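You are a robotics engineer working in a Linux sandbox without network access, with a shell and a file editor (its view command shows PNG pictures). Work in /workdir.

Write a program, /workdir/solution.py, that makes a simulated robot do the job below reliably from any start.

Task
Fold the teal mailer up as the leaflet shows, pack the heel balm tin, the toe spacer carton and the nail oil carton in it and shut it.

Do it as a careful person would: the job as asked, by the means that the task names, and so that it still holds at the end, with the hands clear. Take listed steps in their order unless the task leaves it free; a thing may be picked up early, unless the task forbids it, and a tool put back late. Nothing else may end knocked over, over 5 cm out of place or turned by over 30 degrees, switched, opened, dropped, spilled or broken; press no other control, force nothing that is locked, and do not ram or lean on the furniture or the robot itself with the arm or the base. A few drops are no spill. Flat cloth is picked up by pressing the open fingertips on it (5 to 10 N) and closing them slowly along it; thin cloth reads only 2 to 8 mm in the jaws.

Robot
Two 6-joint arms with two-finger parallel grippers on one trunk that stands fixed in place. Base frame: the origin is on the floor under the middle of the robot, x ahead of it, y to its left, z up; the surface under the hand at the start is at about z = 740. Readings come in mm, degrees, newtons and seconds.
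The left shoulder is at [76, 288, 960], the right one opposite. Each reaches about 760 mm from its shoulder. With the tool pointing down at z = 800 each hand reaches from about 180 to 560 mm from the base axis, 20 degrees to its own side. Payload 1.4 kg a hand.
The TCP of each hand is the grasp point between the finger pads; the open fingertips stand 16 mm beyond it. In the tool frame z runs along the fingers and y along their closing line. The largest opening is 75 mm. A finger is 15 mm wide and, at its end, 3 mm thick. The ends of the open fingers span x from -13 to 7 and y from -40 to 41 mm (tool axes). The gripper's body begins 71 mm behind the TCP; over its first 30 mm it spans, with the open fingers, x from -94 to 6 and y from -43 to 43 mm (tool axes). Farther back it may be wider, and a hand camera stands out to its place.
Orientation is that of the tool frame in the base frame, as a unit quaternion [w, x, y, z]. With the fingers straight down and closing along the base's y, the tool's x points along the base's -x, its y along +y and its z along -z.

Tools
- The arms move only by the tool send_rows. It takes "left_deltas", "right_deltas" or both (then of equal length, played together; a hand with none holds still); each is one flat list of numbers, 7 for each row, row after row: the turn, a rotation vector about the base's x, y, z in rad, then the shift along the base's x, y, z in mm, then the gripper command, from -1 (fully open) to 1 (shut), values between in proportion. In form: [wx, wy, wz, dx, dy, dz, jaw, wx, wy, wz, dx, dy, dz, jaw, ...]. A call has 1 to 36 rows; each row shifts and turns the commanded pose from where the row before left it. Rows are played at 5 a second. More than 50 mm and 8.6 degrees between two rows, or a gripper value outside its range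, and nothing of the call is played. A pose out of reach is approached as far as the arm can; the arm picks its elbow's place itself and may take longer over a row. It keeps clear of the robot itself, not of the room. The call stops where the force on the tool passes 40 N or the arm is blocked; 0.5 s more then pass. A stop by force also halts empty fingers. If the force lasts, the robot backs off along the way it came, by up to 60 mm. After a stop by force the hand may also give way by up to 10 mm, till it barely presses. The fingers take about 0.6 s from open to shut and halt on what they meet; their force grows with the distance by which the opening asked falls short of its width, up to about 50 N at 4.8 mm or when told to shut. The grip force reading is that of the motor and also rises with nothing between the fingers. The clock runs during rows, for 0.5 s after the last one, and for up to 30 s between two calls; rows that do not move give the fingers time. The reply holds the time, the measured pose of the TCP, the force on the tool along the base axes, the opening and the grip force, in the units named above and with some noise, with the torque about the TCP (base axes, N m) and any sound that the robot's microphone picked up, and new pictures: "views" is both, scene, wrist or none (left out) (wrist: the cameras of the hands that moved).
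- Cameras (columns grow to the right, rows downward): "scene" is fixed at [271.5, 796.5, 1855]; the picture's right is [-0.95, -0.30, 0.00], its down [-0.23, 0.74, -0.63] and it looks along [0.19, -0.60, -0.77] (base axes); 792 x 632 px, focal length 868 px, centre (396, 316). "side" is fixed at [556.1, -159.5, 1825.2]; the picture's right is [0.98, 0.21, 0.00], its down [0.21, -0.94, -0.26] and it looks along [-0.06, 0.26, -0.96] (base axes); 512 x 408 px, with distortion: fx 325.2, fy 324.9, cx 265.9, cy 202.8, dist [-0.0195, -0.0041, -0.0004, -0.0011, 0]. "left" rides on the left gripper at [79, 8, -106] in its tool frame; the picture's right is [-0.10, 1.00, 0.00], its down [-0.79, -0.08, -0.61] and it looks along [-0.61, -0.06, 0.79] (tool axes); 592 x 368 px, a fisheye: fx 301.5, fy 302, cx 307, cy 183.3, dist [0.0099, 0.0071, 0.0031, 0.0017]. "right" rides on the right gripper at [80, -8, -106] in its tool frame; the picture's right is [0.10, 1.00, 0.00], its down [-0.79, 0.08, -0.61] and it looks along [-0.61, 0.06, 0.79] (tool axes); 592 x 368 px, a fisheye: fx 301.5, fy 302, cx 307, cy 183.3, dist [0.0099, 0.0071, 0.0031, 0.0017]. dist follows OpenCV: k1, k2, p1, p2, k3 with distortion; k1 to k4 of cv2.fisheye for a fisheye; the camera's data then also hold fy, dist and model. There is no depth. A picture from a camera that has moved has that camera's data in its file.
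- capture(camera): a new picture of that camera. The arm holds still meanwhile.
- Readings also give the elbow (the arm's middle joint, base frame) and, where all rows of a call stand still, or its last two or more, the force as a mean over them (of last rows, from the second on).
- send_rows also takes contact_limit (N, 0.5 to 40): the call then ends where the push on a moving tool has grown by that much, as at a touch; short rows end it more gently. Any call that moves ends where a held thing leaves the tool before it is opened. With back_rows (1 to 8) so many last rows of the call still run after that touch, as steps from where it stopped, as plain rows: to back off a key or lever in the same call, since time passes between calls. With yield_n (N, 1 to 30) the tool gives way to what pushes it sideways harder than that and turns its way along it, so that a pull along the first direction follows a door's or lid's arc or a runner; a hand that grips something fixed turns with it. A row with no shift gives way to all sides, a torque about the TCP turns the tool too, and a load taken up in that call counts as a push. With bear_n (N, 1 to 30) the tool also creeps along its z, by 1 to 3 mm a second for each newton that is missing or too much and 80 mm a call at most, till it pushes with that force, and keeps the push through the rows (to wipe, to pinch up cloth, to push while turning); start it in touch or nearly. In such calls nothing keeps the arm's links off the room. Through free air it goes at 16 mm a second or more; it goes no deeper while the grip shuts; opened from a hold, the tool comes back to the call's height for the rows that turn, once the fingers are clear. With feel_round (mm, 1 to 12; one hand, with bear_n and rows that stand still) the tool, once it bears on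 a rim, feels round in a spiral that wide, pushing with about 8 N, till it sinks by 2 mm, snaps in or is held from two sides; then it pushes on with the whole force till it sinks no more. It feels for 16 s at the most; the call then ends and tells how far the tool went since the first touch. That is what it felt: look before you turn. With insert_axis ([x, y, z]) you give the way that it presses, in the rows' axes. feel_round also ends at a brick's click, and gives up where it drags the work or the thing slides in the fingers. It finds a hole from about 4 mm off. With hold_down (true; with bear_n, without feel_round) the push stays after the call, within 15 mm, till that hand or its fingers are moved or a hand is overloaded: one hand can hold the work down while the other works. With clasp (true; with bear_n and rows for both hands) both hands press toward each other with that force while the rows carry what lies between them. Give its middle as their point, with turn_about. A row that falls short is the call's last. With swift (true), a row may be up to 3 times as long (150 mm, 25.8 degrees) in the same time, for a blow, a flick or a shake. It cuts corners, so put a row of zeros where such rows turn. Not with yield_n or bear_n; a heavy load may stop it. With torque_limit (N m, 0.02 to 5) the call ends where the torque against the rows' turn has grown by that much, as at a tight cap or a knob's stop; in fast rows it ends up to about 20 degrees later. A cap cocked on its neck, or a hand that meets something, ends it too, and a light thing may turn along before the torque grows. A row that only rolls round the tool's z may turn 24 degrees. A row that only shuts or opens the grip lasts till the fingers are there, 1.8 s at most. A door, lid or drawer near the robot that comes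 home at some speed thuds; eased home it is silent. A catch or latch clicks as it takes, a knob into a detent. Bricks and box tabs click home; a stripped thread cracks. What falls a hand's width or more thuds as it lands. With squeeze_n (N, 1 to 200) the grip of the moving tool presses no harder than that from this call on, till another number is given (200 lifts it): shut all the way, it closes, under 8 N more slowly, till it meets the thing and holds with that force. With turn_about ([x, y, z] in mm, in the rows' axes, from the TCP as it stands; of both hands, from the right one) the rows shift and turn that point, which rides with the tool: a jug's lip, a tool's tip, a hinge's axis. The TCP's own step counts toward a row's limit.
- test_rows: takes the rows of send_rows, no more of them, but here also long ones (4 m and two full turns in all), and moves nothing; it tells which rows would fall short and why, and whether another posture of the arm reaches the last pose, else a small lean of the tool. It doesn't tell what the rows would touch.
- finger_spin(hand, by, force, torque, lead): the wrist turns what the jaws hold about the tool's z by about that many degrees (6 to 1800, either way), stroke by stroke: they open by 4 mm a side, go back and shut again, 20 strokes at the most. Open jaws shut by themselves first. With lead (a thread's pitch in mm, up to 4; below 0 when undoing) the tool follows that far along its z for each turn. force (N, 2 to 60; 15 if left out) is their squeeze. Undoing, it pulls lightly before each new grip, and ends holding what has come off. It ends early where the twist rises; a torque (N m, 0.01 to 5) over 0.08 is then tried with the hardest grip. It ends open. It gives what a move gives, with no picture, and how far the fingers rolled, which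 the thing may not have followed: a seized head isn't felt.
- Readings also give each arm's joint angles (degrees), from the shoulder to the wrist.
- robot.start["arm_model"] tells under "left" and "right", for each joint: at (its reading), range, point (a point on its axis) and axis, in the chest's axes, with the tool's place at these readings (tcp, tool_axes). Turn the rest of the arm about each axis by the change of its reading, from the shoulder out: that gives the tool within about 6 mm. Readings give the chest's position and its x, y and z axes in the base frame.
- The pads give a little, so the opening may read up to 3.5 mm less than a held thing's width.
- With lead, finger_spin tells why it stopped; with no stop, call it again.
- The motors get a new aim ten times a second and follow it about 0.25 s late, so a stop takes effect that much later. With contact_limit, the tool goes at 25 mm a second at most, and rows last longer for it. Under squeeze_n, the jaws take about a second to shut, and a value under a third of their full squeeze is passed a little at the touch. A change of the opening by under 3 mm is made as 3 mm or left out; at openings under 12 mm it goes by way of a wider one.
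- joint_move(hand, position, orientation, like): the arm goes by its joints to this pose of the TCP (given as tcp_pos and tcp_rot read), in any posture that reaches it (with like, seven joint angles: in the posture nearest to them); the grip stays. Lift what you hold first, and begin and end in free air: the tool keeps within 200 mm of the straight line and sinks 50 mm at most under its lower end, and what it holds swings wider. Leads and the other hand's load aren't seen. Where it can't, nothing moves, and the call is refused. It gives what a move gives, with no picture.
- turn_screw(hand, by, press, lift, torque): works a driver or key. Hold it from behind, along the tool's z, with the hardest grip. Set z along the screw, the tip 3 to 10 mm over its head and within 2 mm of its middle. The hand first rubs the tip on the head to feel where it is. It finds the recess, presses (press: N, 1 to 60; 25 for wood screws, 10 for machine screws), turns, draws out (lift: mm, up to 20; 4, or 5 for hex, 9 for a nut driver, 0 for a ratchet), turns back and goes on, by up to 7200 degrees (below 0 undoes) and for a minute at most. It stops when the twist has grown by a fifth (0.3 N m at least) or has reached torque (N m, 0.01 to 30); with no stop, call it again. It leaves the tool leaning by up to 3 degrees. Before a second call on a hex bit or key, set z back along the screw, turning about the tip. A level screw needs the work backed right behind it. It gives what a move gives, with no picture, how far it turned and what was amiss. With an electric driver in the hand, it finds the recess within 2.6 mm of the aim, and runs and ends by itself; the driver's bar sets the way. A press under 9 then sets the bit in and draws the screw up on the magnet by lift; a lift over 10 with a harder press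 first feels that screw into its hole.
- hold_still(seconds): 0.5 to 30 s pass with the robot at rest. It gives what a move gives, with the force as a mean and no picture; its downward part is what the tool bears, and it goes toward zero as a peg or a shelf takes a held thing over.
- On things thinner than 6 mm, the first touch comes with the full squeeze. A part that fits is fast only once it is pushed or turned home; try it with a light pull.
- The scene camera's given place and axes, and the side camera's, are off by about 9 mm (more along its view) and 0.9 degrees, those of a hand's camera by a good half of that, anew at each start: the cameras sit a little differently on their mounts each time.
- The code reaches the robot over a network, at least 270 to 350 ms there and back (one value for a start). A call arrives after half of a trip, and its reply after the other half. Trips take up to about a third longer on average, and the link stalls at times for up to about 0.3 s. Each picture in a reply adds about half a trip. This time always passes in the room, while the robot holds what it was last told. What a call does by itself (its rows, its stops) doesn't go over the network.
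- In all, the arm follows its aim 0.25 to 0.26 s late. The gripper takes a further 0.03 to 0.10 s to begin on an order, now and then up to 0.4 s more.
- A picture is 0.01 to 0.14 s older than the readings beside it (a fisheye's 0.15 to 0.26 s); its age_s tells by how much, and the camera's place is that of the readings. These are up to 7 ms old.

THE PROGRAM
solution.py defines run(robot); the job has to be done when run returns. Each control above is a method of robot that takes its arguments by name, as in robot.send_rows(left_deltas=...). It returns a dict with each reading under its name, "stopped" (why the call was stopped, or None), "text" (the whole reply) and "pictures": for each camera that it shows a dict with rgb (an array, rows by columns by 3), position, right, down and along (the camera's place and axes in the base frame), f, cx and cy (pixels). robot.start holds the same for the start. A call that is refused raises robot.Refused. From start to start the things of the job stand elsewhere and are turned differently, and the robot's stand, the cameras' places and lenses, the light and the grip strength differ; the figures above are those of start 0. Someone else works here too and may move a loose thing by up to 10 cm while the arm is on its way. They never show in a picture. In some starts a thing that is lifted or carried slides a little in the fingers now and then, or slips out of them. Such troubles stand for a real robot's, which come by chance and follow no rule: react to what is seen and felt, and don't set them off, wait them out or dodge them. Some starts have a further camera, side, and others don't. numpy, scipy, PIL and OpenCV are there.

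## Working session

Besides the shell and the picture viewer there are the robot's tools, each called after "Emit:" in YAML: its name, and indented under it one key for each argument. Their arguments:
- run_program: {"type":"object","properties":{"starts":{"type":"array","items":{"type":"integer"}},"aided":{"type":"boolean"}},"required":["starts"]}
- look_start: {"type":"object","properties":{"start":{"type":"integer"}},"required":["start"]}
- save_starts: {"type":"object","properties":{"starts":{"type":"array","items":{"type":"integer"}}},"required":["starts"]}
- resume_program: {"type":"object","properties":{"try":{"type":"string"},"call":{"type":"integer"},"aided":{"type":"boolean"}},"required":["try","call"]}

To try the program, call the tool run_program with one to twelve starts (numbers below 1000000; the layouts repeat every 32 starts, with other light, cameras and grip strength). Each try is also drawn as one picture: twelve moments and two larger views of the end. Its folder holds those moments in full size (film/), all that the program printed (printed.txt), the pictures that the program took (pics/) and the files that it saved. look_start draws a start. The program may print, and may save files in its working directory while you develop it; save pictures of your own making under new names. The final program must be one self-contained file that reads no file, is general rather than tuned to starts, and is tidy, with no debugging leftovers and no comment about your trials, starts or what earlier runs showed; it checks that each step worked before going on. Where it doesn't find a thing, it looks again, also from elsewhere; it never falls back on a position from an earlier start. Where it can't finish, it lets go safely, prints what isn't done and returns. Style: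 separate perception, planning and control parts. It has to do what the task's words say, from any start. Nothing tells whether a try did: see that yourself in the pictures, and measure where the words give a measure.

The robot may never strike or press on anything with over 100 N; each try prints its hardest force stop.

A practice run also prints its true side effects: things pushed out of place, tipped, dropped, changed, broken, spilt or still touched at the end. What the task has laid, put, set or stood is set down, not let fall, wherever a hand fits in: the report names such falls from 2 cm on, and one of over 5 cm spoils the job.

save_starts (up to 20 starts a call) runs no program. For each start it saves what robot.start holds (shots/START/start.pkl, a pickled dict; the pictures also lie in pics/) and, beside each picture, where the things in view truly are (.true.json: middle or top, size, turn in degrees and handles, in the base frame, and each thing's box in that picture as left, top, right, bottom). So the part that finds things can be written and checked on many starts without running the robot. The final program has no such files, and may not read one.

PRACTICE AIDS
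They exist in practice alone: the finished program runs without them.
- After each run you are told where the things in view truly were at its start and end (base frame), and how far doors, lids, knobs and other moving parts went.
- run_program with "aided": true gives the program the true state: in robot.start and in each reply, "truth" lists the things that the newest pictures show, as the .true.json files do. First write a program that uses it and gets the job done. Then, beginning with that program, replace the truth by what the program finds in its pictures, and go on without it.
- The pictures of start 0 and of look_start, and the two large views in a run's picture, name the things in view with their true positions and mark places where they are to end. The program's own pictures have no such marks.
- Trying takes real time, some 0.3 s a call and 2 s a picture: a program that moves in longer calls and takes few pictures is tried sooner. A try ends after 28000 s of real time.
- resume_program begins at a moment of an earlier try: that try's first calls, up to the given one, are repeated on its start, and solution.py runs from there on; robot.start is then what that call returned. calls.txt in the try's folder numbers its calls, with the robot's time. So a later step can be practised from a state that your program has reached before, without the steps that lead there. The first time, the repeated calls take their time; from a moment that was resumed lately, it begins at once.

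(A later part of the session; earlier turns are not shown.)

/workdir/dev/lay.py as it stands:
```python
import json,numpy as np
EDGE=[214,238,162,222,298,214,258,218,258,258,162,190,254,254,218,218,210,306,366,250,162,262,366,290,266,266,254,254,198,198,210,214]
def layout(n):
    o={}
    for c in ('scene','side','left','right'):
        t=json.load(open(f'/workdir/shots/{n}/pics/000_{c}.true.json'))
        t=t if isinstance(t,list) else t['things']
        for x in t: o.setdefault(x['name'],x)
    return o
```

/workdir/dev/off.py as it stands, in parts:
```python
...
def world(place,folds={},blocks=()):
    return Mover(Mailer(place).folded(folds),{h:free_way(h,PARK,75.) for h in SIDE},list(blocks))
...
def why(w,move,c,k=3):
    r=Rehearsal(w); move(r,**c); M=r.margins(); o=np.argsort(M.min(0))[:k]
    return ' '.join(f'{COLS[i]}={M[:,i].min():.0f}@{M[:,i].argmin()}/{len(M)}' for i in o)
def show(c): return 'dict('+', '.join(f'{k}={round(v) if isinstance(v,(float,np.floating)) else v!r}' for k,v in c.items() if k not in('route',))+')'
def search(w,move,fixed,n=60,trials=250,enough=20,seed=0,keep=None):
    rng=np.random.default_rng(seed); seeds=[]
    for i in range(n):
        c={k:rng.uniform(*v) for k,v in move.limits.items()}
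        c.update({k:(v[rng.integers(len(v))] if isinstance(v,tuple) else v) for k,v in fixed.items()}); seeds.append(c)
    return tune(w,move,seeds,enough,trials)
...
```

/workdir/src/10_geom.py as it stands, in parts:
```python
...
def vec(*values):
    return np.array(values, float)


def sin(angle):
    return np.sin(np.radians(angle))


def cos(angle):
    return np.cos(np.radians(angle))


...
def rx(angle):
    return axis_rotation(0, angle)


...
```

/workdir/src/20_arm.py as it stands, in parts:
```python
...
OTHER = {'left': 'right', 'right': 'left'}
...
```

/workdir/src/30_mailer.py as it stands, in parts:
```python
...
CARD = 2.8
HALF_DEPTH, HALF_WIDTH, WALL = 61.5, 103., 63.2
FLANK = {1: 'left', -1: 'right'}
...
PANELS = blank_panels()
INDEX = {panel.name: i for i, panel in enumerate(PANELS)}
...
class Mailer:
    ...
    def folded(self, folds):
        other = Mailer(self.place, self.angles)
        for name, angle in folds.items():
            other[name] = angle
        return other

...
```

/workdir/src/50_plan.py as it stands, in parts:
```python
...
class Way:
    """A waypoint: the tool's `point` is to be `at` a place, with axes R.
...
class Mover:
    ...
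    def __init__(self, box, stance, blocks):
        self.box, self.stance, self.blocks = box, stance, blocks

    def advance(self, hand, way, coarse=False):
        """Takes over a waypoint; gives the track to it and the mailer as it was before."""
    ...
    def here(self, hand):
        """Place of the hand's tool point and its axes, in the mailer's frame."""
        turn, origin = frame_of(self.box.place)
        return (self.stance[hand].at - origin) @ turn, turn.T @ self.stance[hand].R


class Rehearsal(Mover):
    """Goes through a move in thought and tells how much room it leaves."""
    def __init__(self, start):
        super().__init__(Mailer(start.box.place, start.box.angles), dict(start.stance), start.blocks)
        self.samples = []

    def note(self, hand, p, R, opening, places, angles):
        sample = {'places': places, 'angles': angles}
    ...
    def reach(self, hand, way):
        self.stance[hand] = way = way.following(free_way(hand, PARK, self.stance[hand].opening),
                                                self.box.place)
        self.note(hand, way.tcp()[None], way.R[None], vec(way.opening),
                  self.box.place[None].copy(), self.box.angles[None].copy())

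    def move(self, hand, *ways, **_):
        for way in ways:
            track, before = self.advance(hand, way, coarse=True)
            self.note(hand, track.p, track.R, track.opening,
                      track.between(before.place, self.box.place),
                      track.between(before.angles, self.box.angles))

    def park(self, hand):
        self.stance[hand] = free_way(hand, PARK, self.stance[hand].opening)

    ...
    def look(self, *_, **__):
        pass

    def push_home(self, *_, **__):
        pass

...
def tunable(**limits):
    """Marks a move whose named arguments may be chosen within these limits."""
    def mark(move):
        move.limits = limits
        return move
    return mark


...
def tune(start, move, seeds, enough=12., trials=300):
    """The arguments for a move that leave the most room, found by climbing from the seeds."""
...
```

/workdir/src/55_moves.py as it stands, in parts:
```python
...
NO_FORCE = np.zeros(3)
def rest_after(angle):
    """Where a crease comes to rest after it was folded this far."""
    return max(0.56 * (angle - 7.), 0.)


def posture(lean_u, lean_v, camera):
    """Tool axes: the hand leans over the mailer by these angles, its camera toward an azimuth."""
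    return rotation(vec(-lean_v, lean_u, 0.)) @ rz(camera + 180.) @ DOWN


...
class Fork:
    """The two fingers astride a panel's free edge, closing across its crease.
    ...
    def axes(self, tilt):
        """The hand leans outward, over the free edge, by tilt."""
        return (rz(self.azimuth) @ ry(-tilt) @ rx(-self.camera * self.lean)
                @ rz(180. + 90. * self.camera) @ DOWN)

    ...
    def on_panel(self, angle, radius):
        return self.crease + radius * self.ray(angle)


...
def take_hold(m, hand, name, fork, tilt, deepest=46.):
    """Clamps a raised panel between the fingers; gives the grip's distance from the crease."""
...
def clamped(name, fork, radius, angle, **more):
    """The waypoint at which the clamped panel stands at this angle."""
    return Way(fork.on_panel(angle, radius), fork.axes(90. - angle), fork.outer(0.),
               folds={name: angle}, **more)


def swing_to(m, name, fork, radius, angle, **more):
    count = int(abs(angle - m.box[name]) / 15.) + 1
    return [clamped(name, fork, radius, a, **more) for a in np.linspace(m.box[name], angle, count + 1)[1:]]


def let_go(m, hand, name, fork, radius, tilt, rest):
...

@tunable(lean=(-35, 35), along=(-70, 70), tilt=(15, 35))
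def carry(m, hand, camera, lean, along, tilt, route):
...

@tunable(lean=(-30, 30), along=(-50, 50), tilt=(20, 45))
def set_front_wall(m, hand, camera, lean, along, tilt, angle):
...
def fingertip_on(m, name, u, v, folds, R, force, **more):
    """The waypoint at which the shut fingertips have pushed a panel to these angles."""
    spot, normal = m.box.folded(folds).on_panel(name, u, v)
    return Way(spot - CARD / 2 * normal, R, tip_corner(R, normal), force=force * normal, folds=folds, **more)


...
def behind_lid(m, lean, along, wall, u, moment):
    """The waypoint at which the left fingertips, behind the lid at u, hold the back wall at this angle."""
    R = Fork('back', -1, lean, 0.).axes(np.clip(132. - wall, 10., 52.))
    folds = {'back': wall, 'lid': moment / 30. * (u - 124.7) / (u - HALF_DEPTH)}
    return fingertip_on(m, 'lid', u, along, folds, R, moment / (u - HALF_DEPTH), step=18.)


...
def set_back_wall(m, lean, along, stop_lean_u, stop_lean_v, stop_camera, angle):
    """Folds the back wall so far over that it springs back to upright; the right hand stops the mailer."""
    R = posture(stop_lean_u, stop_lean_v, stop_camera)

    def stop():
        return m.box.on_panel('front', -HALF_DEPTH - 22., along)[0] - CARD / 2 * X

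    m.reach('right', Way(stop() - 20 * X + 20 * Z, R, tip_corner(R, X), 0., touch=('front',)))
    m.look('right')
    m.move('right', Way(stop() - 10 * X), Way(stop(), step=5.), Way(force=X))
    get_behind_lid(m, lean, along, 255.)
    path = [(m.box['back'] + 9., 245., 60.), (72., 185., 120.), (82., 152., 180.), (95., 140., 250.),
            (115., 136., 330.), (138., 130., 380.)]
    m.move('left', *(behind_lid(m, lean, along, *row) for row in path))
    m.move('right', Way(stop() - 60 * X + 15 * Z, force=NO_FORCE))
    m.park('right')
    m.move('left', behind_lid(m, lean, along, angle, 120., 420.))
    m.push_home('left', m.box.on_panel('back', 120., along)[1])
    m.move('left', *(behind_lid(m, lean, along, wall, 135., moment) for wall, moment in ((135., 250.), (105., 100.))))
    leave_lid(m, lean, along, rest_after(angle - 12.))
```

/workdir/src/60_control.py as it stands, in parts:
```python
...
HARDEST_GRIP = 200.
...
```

```bash
cd /workdir && python3 - <<'E'
s=open('src/50_plan.py').read()
s=s.replace("""        self.box, self.stance, self.blocks = box, stance, blocks
""","""        self.box, self.stance, self.blocks = box, stance, blocks
        self.grips = {}
""")
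s=s.replace("""        self.samples = []

    def note""","""        self.grips, self.samples = dict(start.grips), []

    def note""")
open('src/50_plan.py','w').write(s)
s=open('src/55_moves.py').read()
i=s.index("@tunable(lean=(-35, 35), along=(-70, 70), tilt=(15, 35))"); j=s.index("@tunable(lean=(-30, 30), along=(-50, 50), tilt=(20, 45))")
s=s[:i]+'''@tunable(lean=(-45, 45), along=(-70, 70), tilt=(5, 35))
def hold(m, hand, camera, lean, along, tilt, route):
    """Takes the mailer by its front wall, slides it along a route of places and keeps hold of it."""
    fork = Fork('front', camera, lean, along)
    rest = max(m.box['front'], rest_after(86.))
    radius = take_hold(m, hand, 'front', fork, tilt, 46. if m.box['front'] < 60. else 36.)
    angle = max(86., rest)
    m.move(hand, *swing_to(m, 'front', fork, radius, angle, force=-4 * Z),
           *(clamped('front', fork, radius, angle, force=-3 * Z, place=place, step=18., turn=5.)
             for place in route), Way(force=-6 * Z))
    m.grips[hand] = 'front', fork, radius, tilt, rest


def release(m, hand):
    let_go(m, hand, *m.grips.pop(hand))


@tunable(**hold.limits)
def carry(m, hand, **how):
    hold(m, hand, **how)
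    release(m, hand)


'''+s[j:]
s=s.replace("(115., 136., 330.), (138., 130., 380.)]","(115., 136., 330.), (137., 130., 380.)]")
s=s.replace("""    m.move('left', behind_lid(m, lean, along, angle, 120., 420.))
    m.push_home('left', m.box.on_panel('back', 120., along)[1])
""","""    m.move('left', behind_lid(m, lean, along, angle, 126., 500.))
    m.push_home('left', m.box.on_panel('back', 126., along)[1], 12.)
""")
s+='''

SWEEP_LIMITS = dict(first_u=(-50, 50), first_v=(-20, 60), first_camera=(60, 300),
                    last_u=(-55, 50), last_v=(-40, 60), last_camera=(60, 300))


def sweep(m, side, name, spot, moment, angle, first, last, giving=None):
    """Folds a flap about an upright crease with the shut fingertips, from one posture to another."""
    hand, start = FLANK[side], m.box[name]
    radius = abs(spot[1] - PANELS[INDEX[name]].crease[1])
    parent = PANELS[INDEX[name]].parent
    upright = m.box[parent]

    def pushing(a, share=1.):
        u, v, camera = first + np.clip(a / angle, 0., 1.) * (last - first)
        folds = {name: a, parent: min(upright + share * (giving or 0.) * cos(a), 92.)}
        return fingertip_on(m, name, *spot, folds, posture(u, side * v, side * camera),
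                            share * moment / radius, step=12.)

    clear = pushing(start - 22., 0.)
    m.reach(hand, Way(clear.at - 45 * clear.R[:, 2], clear.R, clear.point, 0., touch=(name,)))
    m.look(hand)
    start, upright = m.box[name], m.box[parent]
    m.move(hand, Way(pushing(start - 22., 0.).at, step=15.), pushing(start, 0.),
           *(pushing(a) for a in np.linspace(start, angle, 9)[1:]), still=1)
    rest = rest_after(angle)
    clear = pushing(rest - 20., 0.)
    m.move(hand, pushing(angle - 25., .6), pushing(angle - 50., .3), pushing(rest, 0.), Way(clear.at, clear.R, clear.point),
           Way(clear.at - 45 * clear.R[:, 2]))


@tunable(**SWEEP_LIMITS)
def fold_ear(m, side, wall, angle, first_u, first_v, first_camera, last_u, last_v, last_camera):
    spot = (-95. if wall == 'front' else 95.), side * 144.
    sweep(m, side, f'{FLANK[side]} {wall} ear', spot, 100., angle, vec(first_u, first_v, first_camera),
          vec(last_u, last_v, last_camera), giving=0. if wall == 'front' else 10.)


def tip_up(m, hand, side, angle):
    """The holding hand rolls the mailer about the crease of its far side."""
    at, R = m.here(hand)
    pivot, turn = -side * HALF_WIDTH * Y, rx(side * angle)
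    m.move(hand, Way(pivot + turn @ (at - pivot), turn @ R, force=-6 * Z * (angle < 0.), turn=3.))


@tunable(lean=(-45, 0), along=(-30, 30), first_lean=(-45, 10))
def roll_side_wall(m, side, lean, along, first_lean):
    """Raises a side wall, rolls it over the ears and pinches it until its tabs are in their slots."""
    hand = FLANK[side]
    outer, top, inner = (f'{hand} {part}' for part in ('outer', 'top', 'inner'))

    def fork(share):
        return Fork(outer, -side, first_lean + share * (lean - first_lean), 0.)

    def pushing(wall, roll, radius, tilt, opening, force):
        folds = {outer: wall, top: roll / 2, inner: roll / 2}
        spot, normal = m.box.folded(folds).on_panel(inner, along, side * (173.1 + radius))
        f = fork(min((wall + roll) / 150., 1.))
        return Way(spot - CARD / 2 * normal, f.axes(tilt), f.inner(opening + 6. * (roll < 90.)), opening,
                   force=force * normal, folds=folds, step=14.)

    m.look(hand)
    under = vec(along, side * 212., 12.)
    first = pushing(0., 0., 40., 52., 0., 0.)
    m.reach(hand, Way(under + vec(0., side * 50., 35.), first.R, first.point, 0., touch=(outer, top, inner)))
    tip_up(m, OTHER[hand], side, 11.)
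    m.move(hand, Way(under + side * 35 * Y, folds={outer: 20.}), Way(under))
    m.move(hand, pushing(28., 5., 42., 52., 0., 1.5))
    tip_up(m, OTHER[hand], side, -11.)
    m.move(hand, pushing(45., 8., 42., 52., 0., 1.7), pushing(65., 8., 38., 48., 0., 1.8), pushing(88., 10., 42., 35., 0., 2.))
    m.move(hand, pushing(92., 45., 47., 25., 60., 4.), pushing(92., 70., 47., 18., 70., 4.), pushing(91., 95., 47., 12., 64., 4.))

    def pinching(roll, tilt):
        way = pushing(90., roll, 47., tilt, 0., 0.)
        way.opening = (HALF_WIDTH + CARD / 2 - side * way.at[1]) / cos(tilt) + 2.
        way.point, way.force = fork(1.).inner(way.opening), 4. * cos(roll - 90.) * -Z - Z
        return way

    m.move(hand, pinching(115., 10.), pinching(135., 6.), pinching(155., 3.), pinching(170., 0.))
    m.move(hand, Way(vec(along, side * 99.8, 18.), point=fork(1.).inner(0.), opening=9., shut=True, force=-4 * Z,
                     folds={top: 90., inner: 90.}), still=4, squeeze=HARDEST_GRIP)
    m.move(hand, Way(opening=26., shut=False, force=NO_FORCE, rows=3))
    at, R = m.here(hand)
    m.move(hand, Way(at - 75 * R[:, 2]))
'''
open('src/55_moves.py','w').write(s)
E
cat >> dev/off.py <<'E'
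def go(w,move,fixed,seeds=None,**k):
    if seeds: c,l=tune(w,move,[{**x,**fixed} for x in seeds],k.get('enough',16),k.get('trials',150))
    else: c,l=search(w,move,fixed,**{**dict(n=30,trials=120,enough=16),**k})
    print(move.__name__,show(c),round(l),why(w,move,c)); go.c=c
    r=Rehearsal(w); move(r,**c); return r
def route(a,b,bulge=0,n=6):
    a,b=vec(*a),vec(*b); return [a+(b-a)*s+vec(0,bulge*np.sin(np.pi*s),0) for s in np.arange(1,n+1)/n]
E
cat > /tmp/s1.py <<'E'
exec(open('/workdir/dev/off.py').read())
for C in ((380,100,0),(380,240,0)):
    w=world((390,125,90),{'front':78,'back':78})
    w=go(w,hold,dict(hand='left',camera=1,route=route((390,125,90),C,30)),[dict(lean=-20,along=45,tilt=12)])
    w=go(w,fold_ear,dict(side=-1,wall='front',angle=162.))
    w=go(w,fold_ear,dict(side=-1,wall='back',angle=162.)); w.park('right')
    w=go(w,roll_side_wall,dict(side=-1))
E
python3 /tmp/s1.py
```

```text
hold dict(lean=10, along=61, tilt=11, hand='left', camera=1) 18 Lbox=18@4/21 Ltrunk=22@15/21 Rik=26@0/21
fold_ear dict(first_u=1, first_v=49, first_camera=64, last_u=-7, last_v=26, last_camera=168, side=-1, wall='front', angle=162) 16 Rbox=16@11/21 Lbox=18@0/21 arms=22@11/21
fold_ear dict(first_u=-50, first_v=47, first_camera=206, last_u=-12, last_v=39, last_camera=90, side=-1, wall='back', angle=162) 13 Rbox=13@6/21 Lbox=18@0/21 arms=22@11/21
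roll_side_wall dict(lean=0, along=-30, first_lean=5, side=-1) 0 Rbox=0@23/28 Lbox=8@1/28 arms=11@18/28
hold dict(lean=10, along=61, tilt=11, hand='left', camera=1) 18 Lbox=18@4/24 Ltrunk=22@15/24 Rik=26@0/24
fold_ear dict(first_u=1, first_v=49, first_camera=64, last_u=-7, last_v=26, last_camera=168, side=-1, wall='front', angle=162) 16 Rbox=16@11/21 Lbox=18@0/21 arms=22@11/21
fold_ear dict(first_u=-44, first_v=19, first_camera=244, last_u=-33, last_v=26, last_camera=133, side=-1, wall='back', angle=162) 13 Rbox=13@15/21 Lbox=18@0/21 arms=22@11/21
roll_side_wall dict(lean=0, along=-30, first_lean=5, side=-1) -32 Rik=-32@27/28 Rbox=0@23/28 Lbox=8@1/28
```

```bash
cd /workdir && wc -l src/*.py dev/*.py && cat src/10_geom.py src/20_arm.py src/30_mailer.py
```

```text
    95 src/10_geom.py
   110 src/20_arm.py
   125 src/30_mailer.py
   302 src/50_plan.py
   341 src/55_moves.py
   133 src/60_control.py
   321 dev/L.py
    17 dev/body.py
    30 dev/cam.py
    90 dev/ctl0.py
    24 dev/e1.py
    20 dev/e2.py
    17 dev/e3.py
    20 dev/e4.py
    16 dev/e5.py
    27 dev/e6.py
    12 dev/e7.py
    30 dev/e8.py
    20 dev/e9.py
    26 dev/fake.py
    13 dev/fitplate.py
    32 dev/geo.py
   103 dev/harness.py
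    31 dev/kin.py
     9 dev/lay.py
    43 dev/lib0.py
    65 dev/model0.py
    11 dev/mont.py
    51 dev/off.py
    15 dev/pic.py
    15 dev/runlib.py
    11 dev/t1.py
    45 dev/viz.py
  2220 total
"""Folds a die-cut mailer, packs three things in it and shuts it.

Lengths are in mm, angles in degrees and forces in N.  The mailer's frame has
its origin on the table under the middle of the base, x toward the lid, y to
the left and z up.
"""
import itertools

import cv2
import numpy as np

# ======================================================================
# Geometry
# ======================================================================

X, Y, Z = np.eye(3)
DOWN = np.diag([-1., 1., -1.])
TABLE_Z = 740.


def vec(*values):
    return np.array(values, float)


def sin(angle):
    return np.sin(np.radians(angle))


def cos(angle):
    return np.cos(np.radians(angle))


def wrap(angle):
    return (angle + 180.) % 360. - 180.


def heading(azimuth):
    return vec(cos(azimuth), sin(azimuth), 0.)


def unit(v):
    return v / (np.linalg.norm(v, axis=-1, keepdims=True) + 1e-12)


def axis_rotation(axis, angle):
    """Rotation (or a stack of them) about coordinate axis 0, 1 or 2."""
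    c, s = cos(angle), sin(angle)
    i, j = (axis + 1) % 3, (axis + 2) % 3
    R = np.zeros(np.shape(angle) + (3, 3))
    R[..., axis, axis] = 1.
    R[..., i, i] = R[..., j, j] = c
    R[..., j, i], R[..., i, j] = s, -s
    return R


def rx(angle):
    return axis_rotation(0, angle)


def ry(angle):
    return axis_rotation(1, angle)


def rz(angle):
    return axis_rotation(2, angle)


def rotation(turn):
    """Rotation matrix of a rotation vector in degrees."""
    return cv2.Rodrigues(np.radians(np.asarray(turn, float)))[0]


def turn_of(R):
    """Rotation vector, in degrees, of a rotation matrix."""
    return np.degrees(cv2.Rodrigues(R)[0][:, 0])


def from_quaternion(q):
    w, v = q[0], np.array(q[1:], float)
    return rotation(unit(v) * 2 * np.degrees(np.arctan2(np.linalg.norm(v), w)))


def apply(R, v):
    return (R @ np.asarray(v, float)[..., None])[..., 0]


def transposed(R):
    return np.swapaxes(R, -1, -2)


def frame_of(place):
    """Rotation and origin of a thing that stands at (x, y, yaw) on the table."""
    return rz(place[2]), vec(place[0], place[1], TABLE_Z)


# ======================================================================
# Model of the robot
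# ======================================================================

SIDE = {'left': 1., 'right': -1.}
OTHER = {'left': 'right', 'right': 'left'}
JOINT_LOW = vec(-148, -88, 2, -88, 2, -118)
JOINT_HIGH = vec(173, 118, 175, 88, 178, 118)
UPPER_ARM, FOREARM, WRIST_LINK, ELBOW_BEND = 264., 252.3, 73.9, 13.76
WRIST_TO_TCP = vec(44., 0., 166.3)
TIP = vec(0., 0., 16.)
OPEN = 75.


def shoulder(hand):
    return vec(60., 300. * SIDE[hand], 960.)


def forward(hand, q):
    """Shoulder, elbow, wrist, wrist centre, TCP and tool axes at joint angles q."""
    s = SIDE[hand]
    q = np.moveaxis(np.asarray(q, float), -1, 0)
    swing = rz(-s * q[0])
    start = shoulder(hand) + 20. * swing[..., 0]
    elbow = start + UPPER_ARM * (swing @ ry(q[1]))[..., 2]
    wrist = elbow + FOREARM * (swing @ ry(q[1] + q[2] - ELBOW_BEND))[..., 2]
    pitched = swing @ ry(q[1] + q[2] + q[3])
    centre = wrist + WRIST_LINK * pitched[..., 2]
    R = pitched @ rx(s * (90. - q[4])) @ rz(-s * q[5])
    return start, elbow, wrist, centre, centre + R @ WRIST_TO_TCP, R


def inverse(hand, p, R):
    """Joint angles for a tool pose, and how far inside the arm's limits it is."""
    s = SIDE[hand]
    d = p - R @ WRIST_TO_TCP - shoulder(hand)
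    swing = np.degrees(np.arctan2(d[..., 1], d[..., 0]))
    M = rz(-swing) @ R
    pitch = (np.degrees(np.arctan2(M[..., 0, 2], M[..., 2, 2])) + 30.) % 360. - 30.
    yaw = np.degrees(np.arcsin(np.clip(-M[..., 1, 2], -1., 1.)))
    N = rx(-yaw) @ ry(-pitch) @ M
    roll = np.degrees(np.arctan2(N[..., 1, 0], N[..., 0, 0]))
    out = np.hypot(d[..., 0], d[..., 1]) - 20. - WRIST_LINK * sin(pitch)
    up = d[..., 2] - WRIST_LINK * cos(pitch)
    span = np.hypot(out, up)
    fold = (span ** 2 - UPPER_ARM ** 2 - FOREARM ** 2) / (2 * UPPER_ARM * FOREARM)
    elbow = np.degrees(np.arccos(np.clip(fold, -1., 1.)))
    lift = np.degrees(np.arctan2(out, up)
                      - np.arctan2(FOREARM * sin(elbow), UPPER_ARM + FOREARM * cos(elbow)))
    q = np.stack([-s * swing, lift, elbow + ELBOW_BEND, pitch - lift - elbow - ELBOW_BEND,
                  90. - s * yaw, -s * roll], -1)
    margin = np.minimum(q - JOINT_LOW, JOINT_HIGH - q).min(-1)
    return q, np.minimum(margin, 0.5 * (UPPER_ARM + FOREARM - span))


def lever_arms(hand, q, point):
    """Motion of a tool point (m per rad) for each joint, as a 6 x 3 array."""
    *_, p, R = forward(hand, q + np.vstack([np.zeros(6), 0.01 * np.eye(6)]))
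    moved = p + R @ point
    return (moved[1:] - moved[0]) / 1000. / np.radians(0.01)


def hand_shape():
    """Balls that stand for the hand: centres, radii and the finger (0: none) of each."""
    balls = []
    depth = (0, 16, 36, 46, 61, 78)
    back_edge, thickness = (-6, -20, -48, -62, -94, -94), (3, 7, 14, 18, 24, 24)
    for finger, d in itertools.product((1, -1), (0, 6, 12, 19, 27, 36, 46, 56, 68)):
        back, half = np.interp(d, depth, back_edge), np.interp(d, depth, thickness) / 2
        for x in np.linspace(7 - half, back + half, 2 + d // 19):
            balls.append((x, finger * half, 16 - d, half, finger))
    balls += [(x, y, -78, 17, 0) for x in (-9, -32, -55, -79) for y in (-28, 0, 28)]
    balls += [(-44, 0, z, 34, 0) for z in (-115, -140, -166, -185)]
    balls += [(x, 0, z, r, 0) for x, z, r in ((5, -135, 9), (20, -131, 8), (35, -127, 8),
                                              (50, -122, 8), (63, -118, 8), (83, -111, 20))]
    balls = np.array(balls, float)
    return balls[:, :3], balls[:, 3], balls[:, 4]


HAND_CENTRES, HAND_RADII, HAND_FINGER = hand_shape()
LINK_SHARES = [np.arange(1, n + 1) / n for n in (2, 7, 5)]
RADII = np.r_[HAND_RADII, [36.] * 2, [34.] * 7, [40.] * 5]
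IS_FINGER = np.r_[HAND_FINGER != 0, [False] * 14]
IS_CAMERA = np.r_[HAND_CENTRES[:, 0] > 10., [False] * 14]
FROM_TIP = np.r_[16. - HAND_CENTRES[:, 2], [300.] * 14]


def arm_balls(hand, q, opening):
    """Centres of the balls that cover hand and arm, for a stack of postures."""
    start, elbow, wrist, centre, p, R = forward(hand, q)
    local = HAND_CENTRES + opening[:, None, None] / 2 * HAND_FINGER[:, None] * Y
    links = [a[:, None] + (b - a)[:, None] * share[:, None] for a, b, share
             in zip((centre, wrist, elbow), (wrist, elbow, start), LINK_SHARES)]
    return np.concatenate([local @ transposed(R) + p[:, None]] + links, 1)


def gap_to_trunk(balls):
    """Room between each ball of hand and wrist and the plate that carries the arms."""
    b = balls[:, :-12]
    ahead = np.maximum(b[..., 0] - np.where(IS_CAMERA[:-12], 150., 183.), 0.)
    return np.hypot(ahead, np.maximum(b[..., 2] - 880., 0.)) - RADII[:-12] - 12.


def gap_between_arms(a, b):
    big = RADII > 6.
    a, b, r = a[:, big], b[:, big], RADII[big]
    square = (a * a).sum(2)[:, :, None] + (b * b).sum(2)[:, None] - 2 * a @ transposed(b)
    return (np.sqrt(np.maximum(square, 0.)) - r[:, None] - r).min((1, 2))


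# ======================================================================
# Model of the mailer
# ======================================================================

CARD = 2.8
HALF_DEPTH, HALF_WIDTH, WALL = 61.5, 103., 63.2
FLANK = {1: 'left', -1: 'right'}


class Panel:
    """A flat part of the blank; it folds up about a crease on its parent."""

    def __init__(self, name, parent, crease, inward, corners):
        self.name, self.parent = name, parent
        self.crease = vec(*crease, 0.)
        self.inward = inward
        self.axis = np.cross(Z, heading(inward))
        self.corners = np.c_[np.array(corners, float), np.zeros(len(corners))]


def blank_panels():
    def mirrored(corners):
        return [(u, -v) for u, v in corners[::-1]]

    def rectangle(u0, u1, v0, v1):
        return [(u0, v0), (u1, v0), (u1, v1), (u0, v1)]

    rounded = [(283 + 18 * cos(a), 69.5 + 18 * sin(a)) for a in (0, 45, 90)]
    ear = [(64.5, 99.8), (122.7, 99.8), (120.5, 134), (106.5, 158), (68, 158), (64.5, 154)]
    wing = [(128, 91.8), (236, 91.8), (218, 146.5), (178, 146.5), (158, 134), (140, 119), (130, 104)]
    inner = [(-58.5, 173.1), (58.5, 173.1), (55.5, 234.7), (-55.5, 234.7)]
    panels = [
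        Panel('base', None, (0, 0), 0, rectangle(-61.5, 61.5, -103, 103)),
        Panel('front', 'base', (-61.5, 0), 0, rectangle(-124.7, -61.5, -99.8, 99.8)),
        Panel('back', 'base', (61.5, 0), 180, rectangle(61.5, 124.7, -99.8, 99.8)),
        Panel('lid', 'back', (124.7, 0), 180, rectangle(124.7, 244, -91.8, 91.8)),
        Panel('tuck', 'lid', (244, 0), 180, [(244, -87.5)] + mirrored(rounded) + rounded + [(244, 87.5)])]
    for s, flank in FLANK.items():
        for name, parent, v, corners in (
                ('front ear', 'front', 99.8, [(-u, v) for u, v in ear[::-1]]),
                ('back ear', 'back', 99.8, ear),
                ('outer', 'base', 103., rectangle(-62.5, 62.5, 103, 166.4)),
                ('top', flank + ' outer', 166.4, rectangle(-58.5, 58.5, 166.4, 173.1)),
                ('inner', flank + ' top', 173.1, inner),
                ('wing', 'lid', 91.8, wing)):
            panels.append(Panel(f'{flank} {name}', parent, (0, s * v), -90 * s,
                                corners if s > 0 else mirrored(corners)))
    return panels


PANELS = blank_panels()
INDEX = {panel.name: i for i, panel in enumerate(PANELS)}


def panel_borders():
    """Outward normals and offsets of the borders of each panel, padded to eight."""
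    normals, offsets = np.zeros((len(PANELS), 8, 3)), np.zeros((len(PANELS), 8))
    for i, panel in enumerate(PANELS):
        n = unit(np.cross(np.roll(panel.corners, -1, 0) - panel.corners, Z))
        normals[i, :len(n)], offsets[i, :len(n)] = n, (n * panel.corners).sum(1)
    return normals, offsets


BORDER_NORMALS, BORDER_OFFSETS = panel_borders()


def panel_frames(angles):
    """Rotation and shift of each panel in the mailer's frame, for (stacks of) crease angles."""
    R = np.zeros(angles.shape + (3, 3))
    p = np.zeros(angles.shape + (3,))
    R[..., 0, :, :], p[..., 0, :] = np.eye(3), CARD / 2 * Z
    for i, panel in enumerate(PANELS[1:], 1):
        axis = int(np.argmax(np.abs(panel.axis)))
        fold = axis_rotation(axis, angles[..., i] * panel.axis[axis])
        up = INDEX[panel.parent]
        R[..., i, :, :] = R[..., up, :, :] @ fold
        p[..., i, :] = p[..., up, :] + apply(R[..., up, :, :], panel.crease - fold @ panel.crease)
    return R, p


def gap_to_panels(points, frames):
    """Distance of points (n, m, 3) in the mailer's frame from each panel: (n, panels, m)."""
    R, p = frames
    planes = np.concatenate([BORDER_NORMALS @ transposed(R), R[..., None, :, 2]], 2)
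    offsets = apply(planes, p)
    offsets[..., :8] += BORDER_OFFSETS
    n = len(points)
    heights = planes.reshape(n, -1, 3).astype('f') @ transposed(points).astype('f')
    heights = heights.reshape(n, len(PANELS), 9, -1) - offsets[..., None].astype('f')
    beside = np.maximum(heights[:, :, :8].max(2), 0.)
    return np.hypot(beside, heights[:, :, 8]) - CARD / 2


class Mailer:
    """Where the mailer stands, (x, y, yaw), and how far each crease is folded."""

    def __init__(self, place, angles=None):
        self.place = np.array(place, float)
        self.angles = np.zeros(len(PANELS)) if angles is None else np.array(angles, float)

    def __getitem__(self, name):
        return self.angles[INDEX[name]]

    def __setitem__(self, name, angle):
        self.angles[INDEX[name]] = angle

    def folded(self, folds):
        other = Mailer(self.place, self.angles)
        for name, angle in folds.items():
            other[name] = angle
        return other

    def on_panel(self, name, u, v):
        """A point of the flat blank as it now stands, and the way that folds its panel on."""
        R, p = panel_frames(self.angles)
        i = INDEX[name]
        return R[i] @ vec(u, v, 0.) + p[i], R[i][:, 2]

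    def outlines(self):
        """The corners of each panel in the robot's frame."""
        R, p = panel_frames(self.angles)
        turn, origin = frame_of(self.place)
        return [(panel.corners @ R[i].T + p[i]) @ turn.T + origin for i, panel in enumerate(PANELS)]
```

```bash
cd /workdir && cat src/50_plan.py
```

```text
# ======================================================================
# Planning: hand poses, rehearsal of a move, choice of its postures
# ======================================================================

PARK = vec(-15, 0, 105, 75, 90, 0)


class Trouble(Exception):
    """A step did not go as it should."""


class Way:
    """A waypoint: the tool's `point` is to be `at` a place, with axes R.

    What is left out stays as it was.  `force` is the push that the hand is to
    exert, `shut` tells the fingers to squeeze (`opening` is then what they are
    expected to reach), `touch` names the panels that the fingers may lie
    against and `folds` the crease angles that are expected there.
    """

    KEPT = ('at', 'R', 'point', 'opening', 'shut', 'force', 'touch')

    def __init__(self, at=None, R=None, point=None, opening=None, shut=None, force=None,
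                 touch=None, folds=None, place=None, step=25., turn=6., rows=1):
        self.at, self.R, self.point, self.opening = at, R, point, opening
        self.shut, self.force, self.touch = shut, force, touch
        self.folds, self.place = folds or {}, place
        self.step, self.turn, self.rows = step, turn, rows

    def following(self, last, place):
        """This waypoint in the robot's frame, filled in from the one before."""
        turn, origin = frame_of(place)
        full = Way(step=self.step, turn=self.turn, rows=self.rows)
        for key in self.KEPT:
            value = getattr(self, key)
            if value is None:
                value = getattr(last, key)
            elif key in ('at', 'R', 'force'):
                value = turn @ value + (origin if key == 'at' else 0.)
            setattr(full, key, value)
        return full

    def tcp(self):
        return self.at - self.R @ self.point


def free_way(hand, q, opening):
    *_, p, R = forward(hand, q)
    return Way(p + R @ TIP, R, TIP, opening, False, np.zeros(3), ())


class Track:
    """The poses on the way from one full waypoint to the next."""

    def __init__(self, a, b, coarse=False):
        swing = turn_of(b.R @ a.R.T)
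        length, angle = np.linalg.norm(b.at - a.at), np.linalg.norm(swing)
        if coarse:
            count = max(length / 30., angle / 15., 1.)
        else:
            count = max(length / b.step, angle / b.turn, np.linalg.norm(b.force - a.force) / 3.,
                        b.rows)
        self.share = share = np.arange(1., np.ceil(count) + 1.) / np.ceil(count)
        self.R = np.array([rotation(swing * t) @ a.R for t in share])
        self.point, self.force = self.between(a.point, b.point), self.between(a.force, b.force)
        self.p = self.between(a.at, b.at) - apply(self.R, self.point)
        self.opening = self.between(a.opening, b.opening)

    def between(self, a, b):
        return a + np.multiply.outer(self.share, b - a)


class Block:
    """Something on the table that the hands and the mailer have to keep clear of."""

    def __init__(self, place, half, top):
        self.place, self.half, self.top = np.array(place, float), np.array(half, float), top

    def gap(self, points):
        turn, origin = frame_of(self.place)
        local = (points - origin) @ turn
        beside = np.maximum(np.abs(local[..., :2]) - self.half, 0.)
        return np.sqrt((beside ** 2).sum(-1) + np.maximum(local[..., 2] - self.top, 0.) ** 2)


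def room_around(balls, places, frames, blocks, touch=None):
    """Room between an arm and each of: mailer, table, other things, trunk; per posture.

    Toward the fingertips less room is asked for, and none at the tips themselves.
    """
    turn = rz(places[:, 2])
    local = (balls[:, :-5] - np.c_[places[:, :2], np.full(len(places), TABLE_Z)][:, None]) @ turn
    gaps = gap_to_panels(local, frames) - RADII[:-5]
    if touch is not None:
        gaps[touch[:, :, None] & IS_FINGER[:-5]] = 99.
    counted = FROM_TIP[:-5] > 10.
    scale = np.clip(FROM_TIP[:-5] / 50., 0.25, 1.)
    near = [gaps.min(1), local[..., 2] - RADII[:-5], np.full(local.shape[:2], 99.)]
    for block in blocks:
        near[2] = np.minimum(near[2], block.gap(balls[:, :-5]) - RADII[:-5])
    return np.c_[np.stack([(g / scale)[:, counted].min(1) for g in near], 1),
                 gap_to_trunk(balls).min(1)]


class Mover:
    """What rehearsing a move and making it have in common."""

    def __init__(self, box, stance, blocks):
        self.box, self.stance, self.blocks = box, stance, blocks
        self.grips = {}

    def advance(self, hand, way, coarse=False):
        """Takes over a waypoint; gives the track to it and the mailer as it was before."""
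        before = Mailer(self.box.place, self.box.angles)
        if way.place is not None:
            self.box.place = np.array(way.place, float)
        for name, angle in way.folds.items():
            self.box[name] = angle
        last, self.stance[hand] = self.stance[hand], way.following(self.stance[hand], self.box.place)
        return Track(last, self.stance[hand], coarse), before

    def here(self, hand):
        """Place of the hand's tool point and its axes, in the mailer's frame."""
        turn, origin = frame_of(self.box.place)
        return (self.stance[hand].at - origin) @ turn, turn.T @ self.stance[hand].R


class Rehearsal(Mover):
    """Goes through a move in thought and tells how much room it leaves."""

    def __init__(self, start):
        super().__init__(Mailer(start.box.place, start.box.angles), dict(start.stance), start.blocks)
        self.grips, self.samples = dict(start.grips), []

    def note(self, hand, p, R, opening, places, angles):
        sample = {'places': places, 'angles': angles}
        for h, way in self.stance.items():
            n = len(p)
            touch = np.zeros((n, len(PANELS)), bool)
            touch[:, [INDEX[name] for name in way.touch]] = True
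            pose = (p, R, opening) if h == hand else (
                np.tile(way.tcp(), (n, 1)), np.tile(way.R, (n, 1, 1)), np.full(n, way.opening))
            sample[h] = pose + (touch,)
        self.samples.append(sample)

    def reach(self, hand, way):
        self.stance[hand] = way = way.following(free_way(hand, PARK, self.stance[hand].opening),
                                                self.box.place)
        self.note(hand, way.tcp()[None], way.R[None], vec(way.opening),
                  self.box.place[None].copy(), self.box.angles[None].copy())

    def move(self, hand, *ways, **_):
        for way in ways:
            track, before = self.advance(hand, way, coarse=True)
            self.note(hand, track.p, track.R, track.opening,
                      track.between(before.place, self.box.place),
                      track.between(before.angles, self.box.angles))

    def park(self, hand):
        self.stance[hand] = free_way(hand, PARK, self.stance[hand].opening)

    def imagine(self, folds):
        """Also asks for room with the creases at these angles."""
        way = self.stance['left']
        self.note('left', way.tcp()[None], way.R[None], vec(way.opening),
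                  self.box.place[None].copy(), self.box.folded(folds).angles[None])

    def look(self, *_, **__):
        pass

    def push_home(self, *_, **__):
        pass

    def check_grip(self, *_, **__):
        pass

    def margins(self):
        """For each pose: the room of each arm (limits, four kinds of gap), then between the arms."""
        places, angles = (np.concatenate([s[key] for s in self.samples]) for key in ('places', 'angles'))
        frames = panel_frames(angles)
        columns, balls = [], []
        for hand in SIDE:
            p, R, opening, touch = (np.concatenate(part) for part in zip(*(s[hand] for s in self.samples)))
            q, margin = inverse(hand, p, R)
            balls.append(arm_balls(hand, q, opening))
            balls[-1] += (p - forward(hand, q)[4])[:, None]
            columns += [2. * margin[:, None], room_around(balls[-1], places, frames, self.blocks, touch)]
        return np.hstack(columns + [gap_between_arms(*balls)[:, None] - 20.])


def tunable(**limits):
    """Marks a move whose named arguments may be chosen within these limits."""
    def mark(move):
        move.limits = limits
        return move
    return mark


def rate(start, move, choice):
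    """A smooth measure of the room that a move leaves, and the least room."""
    rehearsal = Rehearsal(start)
    move(rehearsal, **choice)
    margins = rehearsal.margins()
    least = margins.min()
    return least - 4. * np.log(np.exp((least - margins) / 4.).sum(1).mean()), least


def tune(start, move, seeds, enough=12., trials=300):
    """The arguments for a move that leave the most room, found by climbing from the seeds."""
    random = np.random.default_rng(0)
    names = list(move.limits)
    low, high = np.array([move.limits[name] for name in names], float).T
    rated = [(*rate(start, move, seed), seed) for seed in seeds]
    for _, least, seed in rated:
        if least >= enough:
            return seed, least
    best = None
    for score, least, choice in sorted(rated, key=lambda r: -r[0])[:4]:
        spread = 0.08
        for _ in range(trials):
            change = random.normal(0., spread, len(names)) * (random.random(len(names)) < 0.5)
            values = np.clip(vec(*(choice[name] for name in names)) + change * (high - low), low, high)
            trial = {**choice, **dict(zip(names, values))}
            new_score, new_least = rate(start, move, trial)
            spread = np.clip(spread * (1.3 if new_score > score else 0.95), 0.015, 0.15)
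            if new_score > score:
                score, least, choice = new_score, new_least, trial
            if least >= enough:
                return choice, least
        if best is None or least > best[1]:
            best = choice, least
    return best


def free_route(start, hand, q_from, q_to, opening):
    """Postures by which an arm gets through free air from one posture to another."""
    other = start.stance[OTHER[hand]]
    other_balls = arm_balls(OTHER[hand], inverse(OTHER[hand], other.tcp(), other.R)[0][None],
                            vec(other.opening))
    R, p = panel_frames(start.box.angles)

    def room(q):
        n = len(q)
        balls = arm_balls(hand, q, np.full(n, opening))
        frames = np.broadcast_to(R, (n,) + R.shape), np.broadcast_to(p, (n,) + p.shape)
        around = room_around(balls, np.tile(start.box.place, (n, 1)), frames, start.blocks)
        tips = balls[:, FROM_TIP < 1., 2].min(1) - TABLE_Z
        return np.c_[around, tips, gap_between_arms(balls, other_balls) - 20.].min(1)

    nodes = [q_from, q_to, PARK]
    random = np.random.default_rng(0)
    for q in (q_from, q_to, (q_from + q_to) / 2):
        *_, tcp, axes = forward(hand, q)
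        shifts = [60 * Z, 120 * Z, 190 * Z, -60 * axes[:, 2], -120 * axes[:, 2]]
        shifts += list(random.normal(0., 70., (14, 3)) + 70 * Z)
        lifted, margin = inverse(hand, tcp + np.array(shifts), np.tile(axes, (len(shifts), 1, 1)))
        nodes += list(lifted[margin > 3.]) + [(q + PARK) / 2 + random.normal(0., 10., 6) for _ in range(4)]
    nodes = np.clip(nodes, JOINT_LOW + 2., JOINT_HIGH - 2.)
    nodes[:2] = q_from, q_to
    own = room(nodes)
    tcp = forward(hand, nodes)[4]
    length = (np.linalg.norm(tcp[:, None] - tcp, axis=2)
              + 3. * np.abs(nodes[:, None] - nodes).max(2) + 30.)
    for asked in (25., 12., 4.):
        cost = length.copy()
        unfit = np.nonzero(own[2:] < asked)[0] + 2
        cost[unfit] = cost[:, unfit] = np.inf
        checked = set()
        while True:
            route = shortest_route(cost)
            if route is None:
                break
            for i, j in zip(route, route[1:]):
                if (i, j) not in checked:
                    checked.add((i, j))
                    share = np.linspace(0., 1., int(length[i, j] / 15.) + 2)
                    need = np.minimum(np.minimum(own[i] - 4. + 0.1 * share * length[i, j],
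                                                 own[j] - 4. + 0.1 * (1. - share) * length[i, j]), asked)
                    if (room(nodes[i] + share[:, None] * (nodes[j] - nodes[i])) < need).any():
                        cost[i, j] = cost[j, i] = np.inf
                        break
            else:
                return nodes[route]
    raise Trouble(f'the {hand} arm finds no free way')


def shortest_route(cost):
    """Cheapest chain of nodes from node 0 to node 1, or None."""
    total, came_from = cost[0].copy(), np.zeros(len(cost), int)
    total[0] = 0.
    for _ in range(4):
        via = total[:, None] + cost
        better = via.min(0) < total
        came_from[better], total[better] = via.argmin(0)[better], via.min(0)[better]
    if not np.isfinite(total[1]):
        return None
    route = [1]
    while route[-1]:
        route.append(int(came_from[route[-1]]))
    return route[::-1]
```

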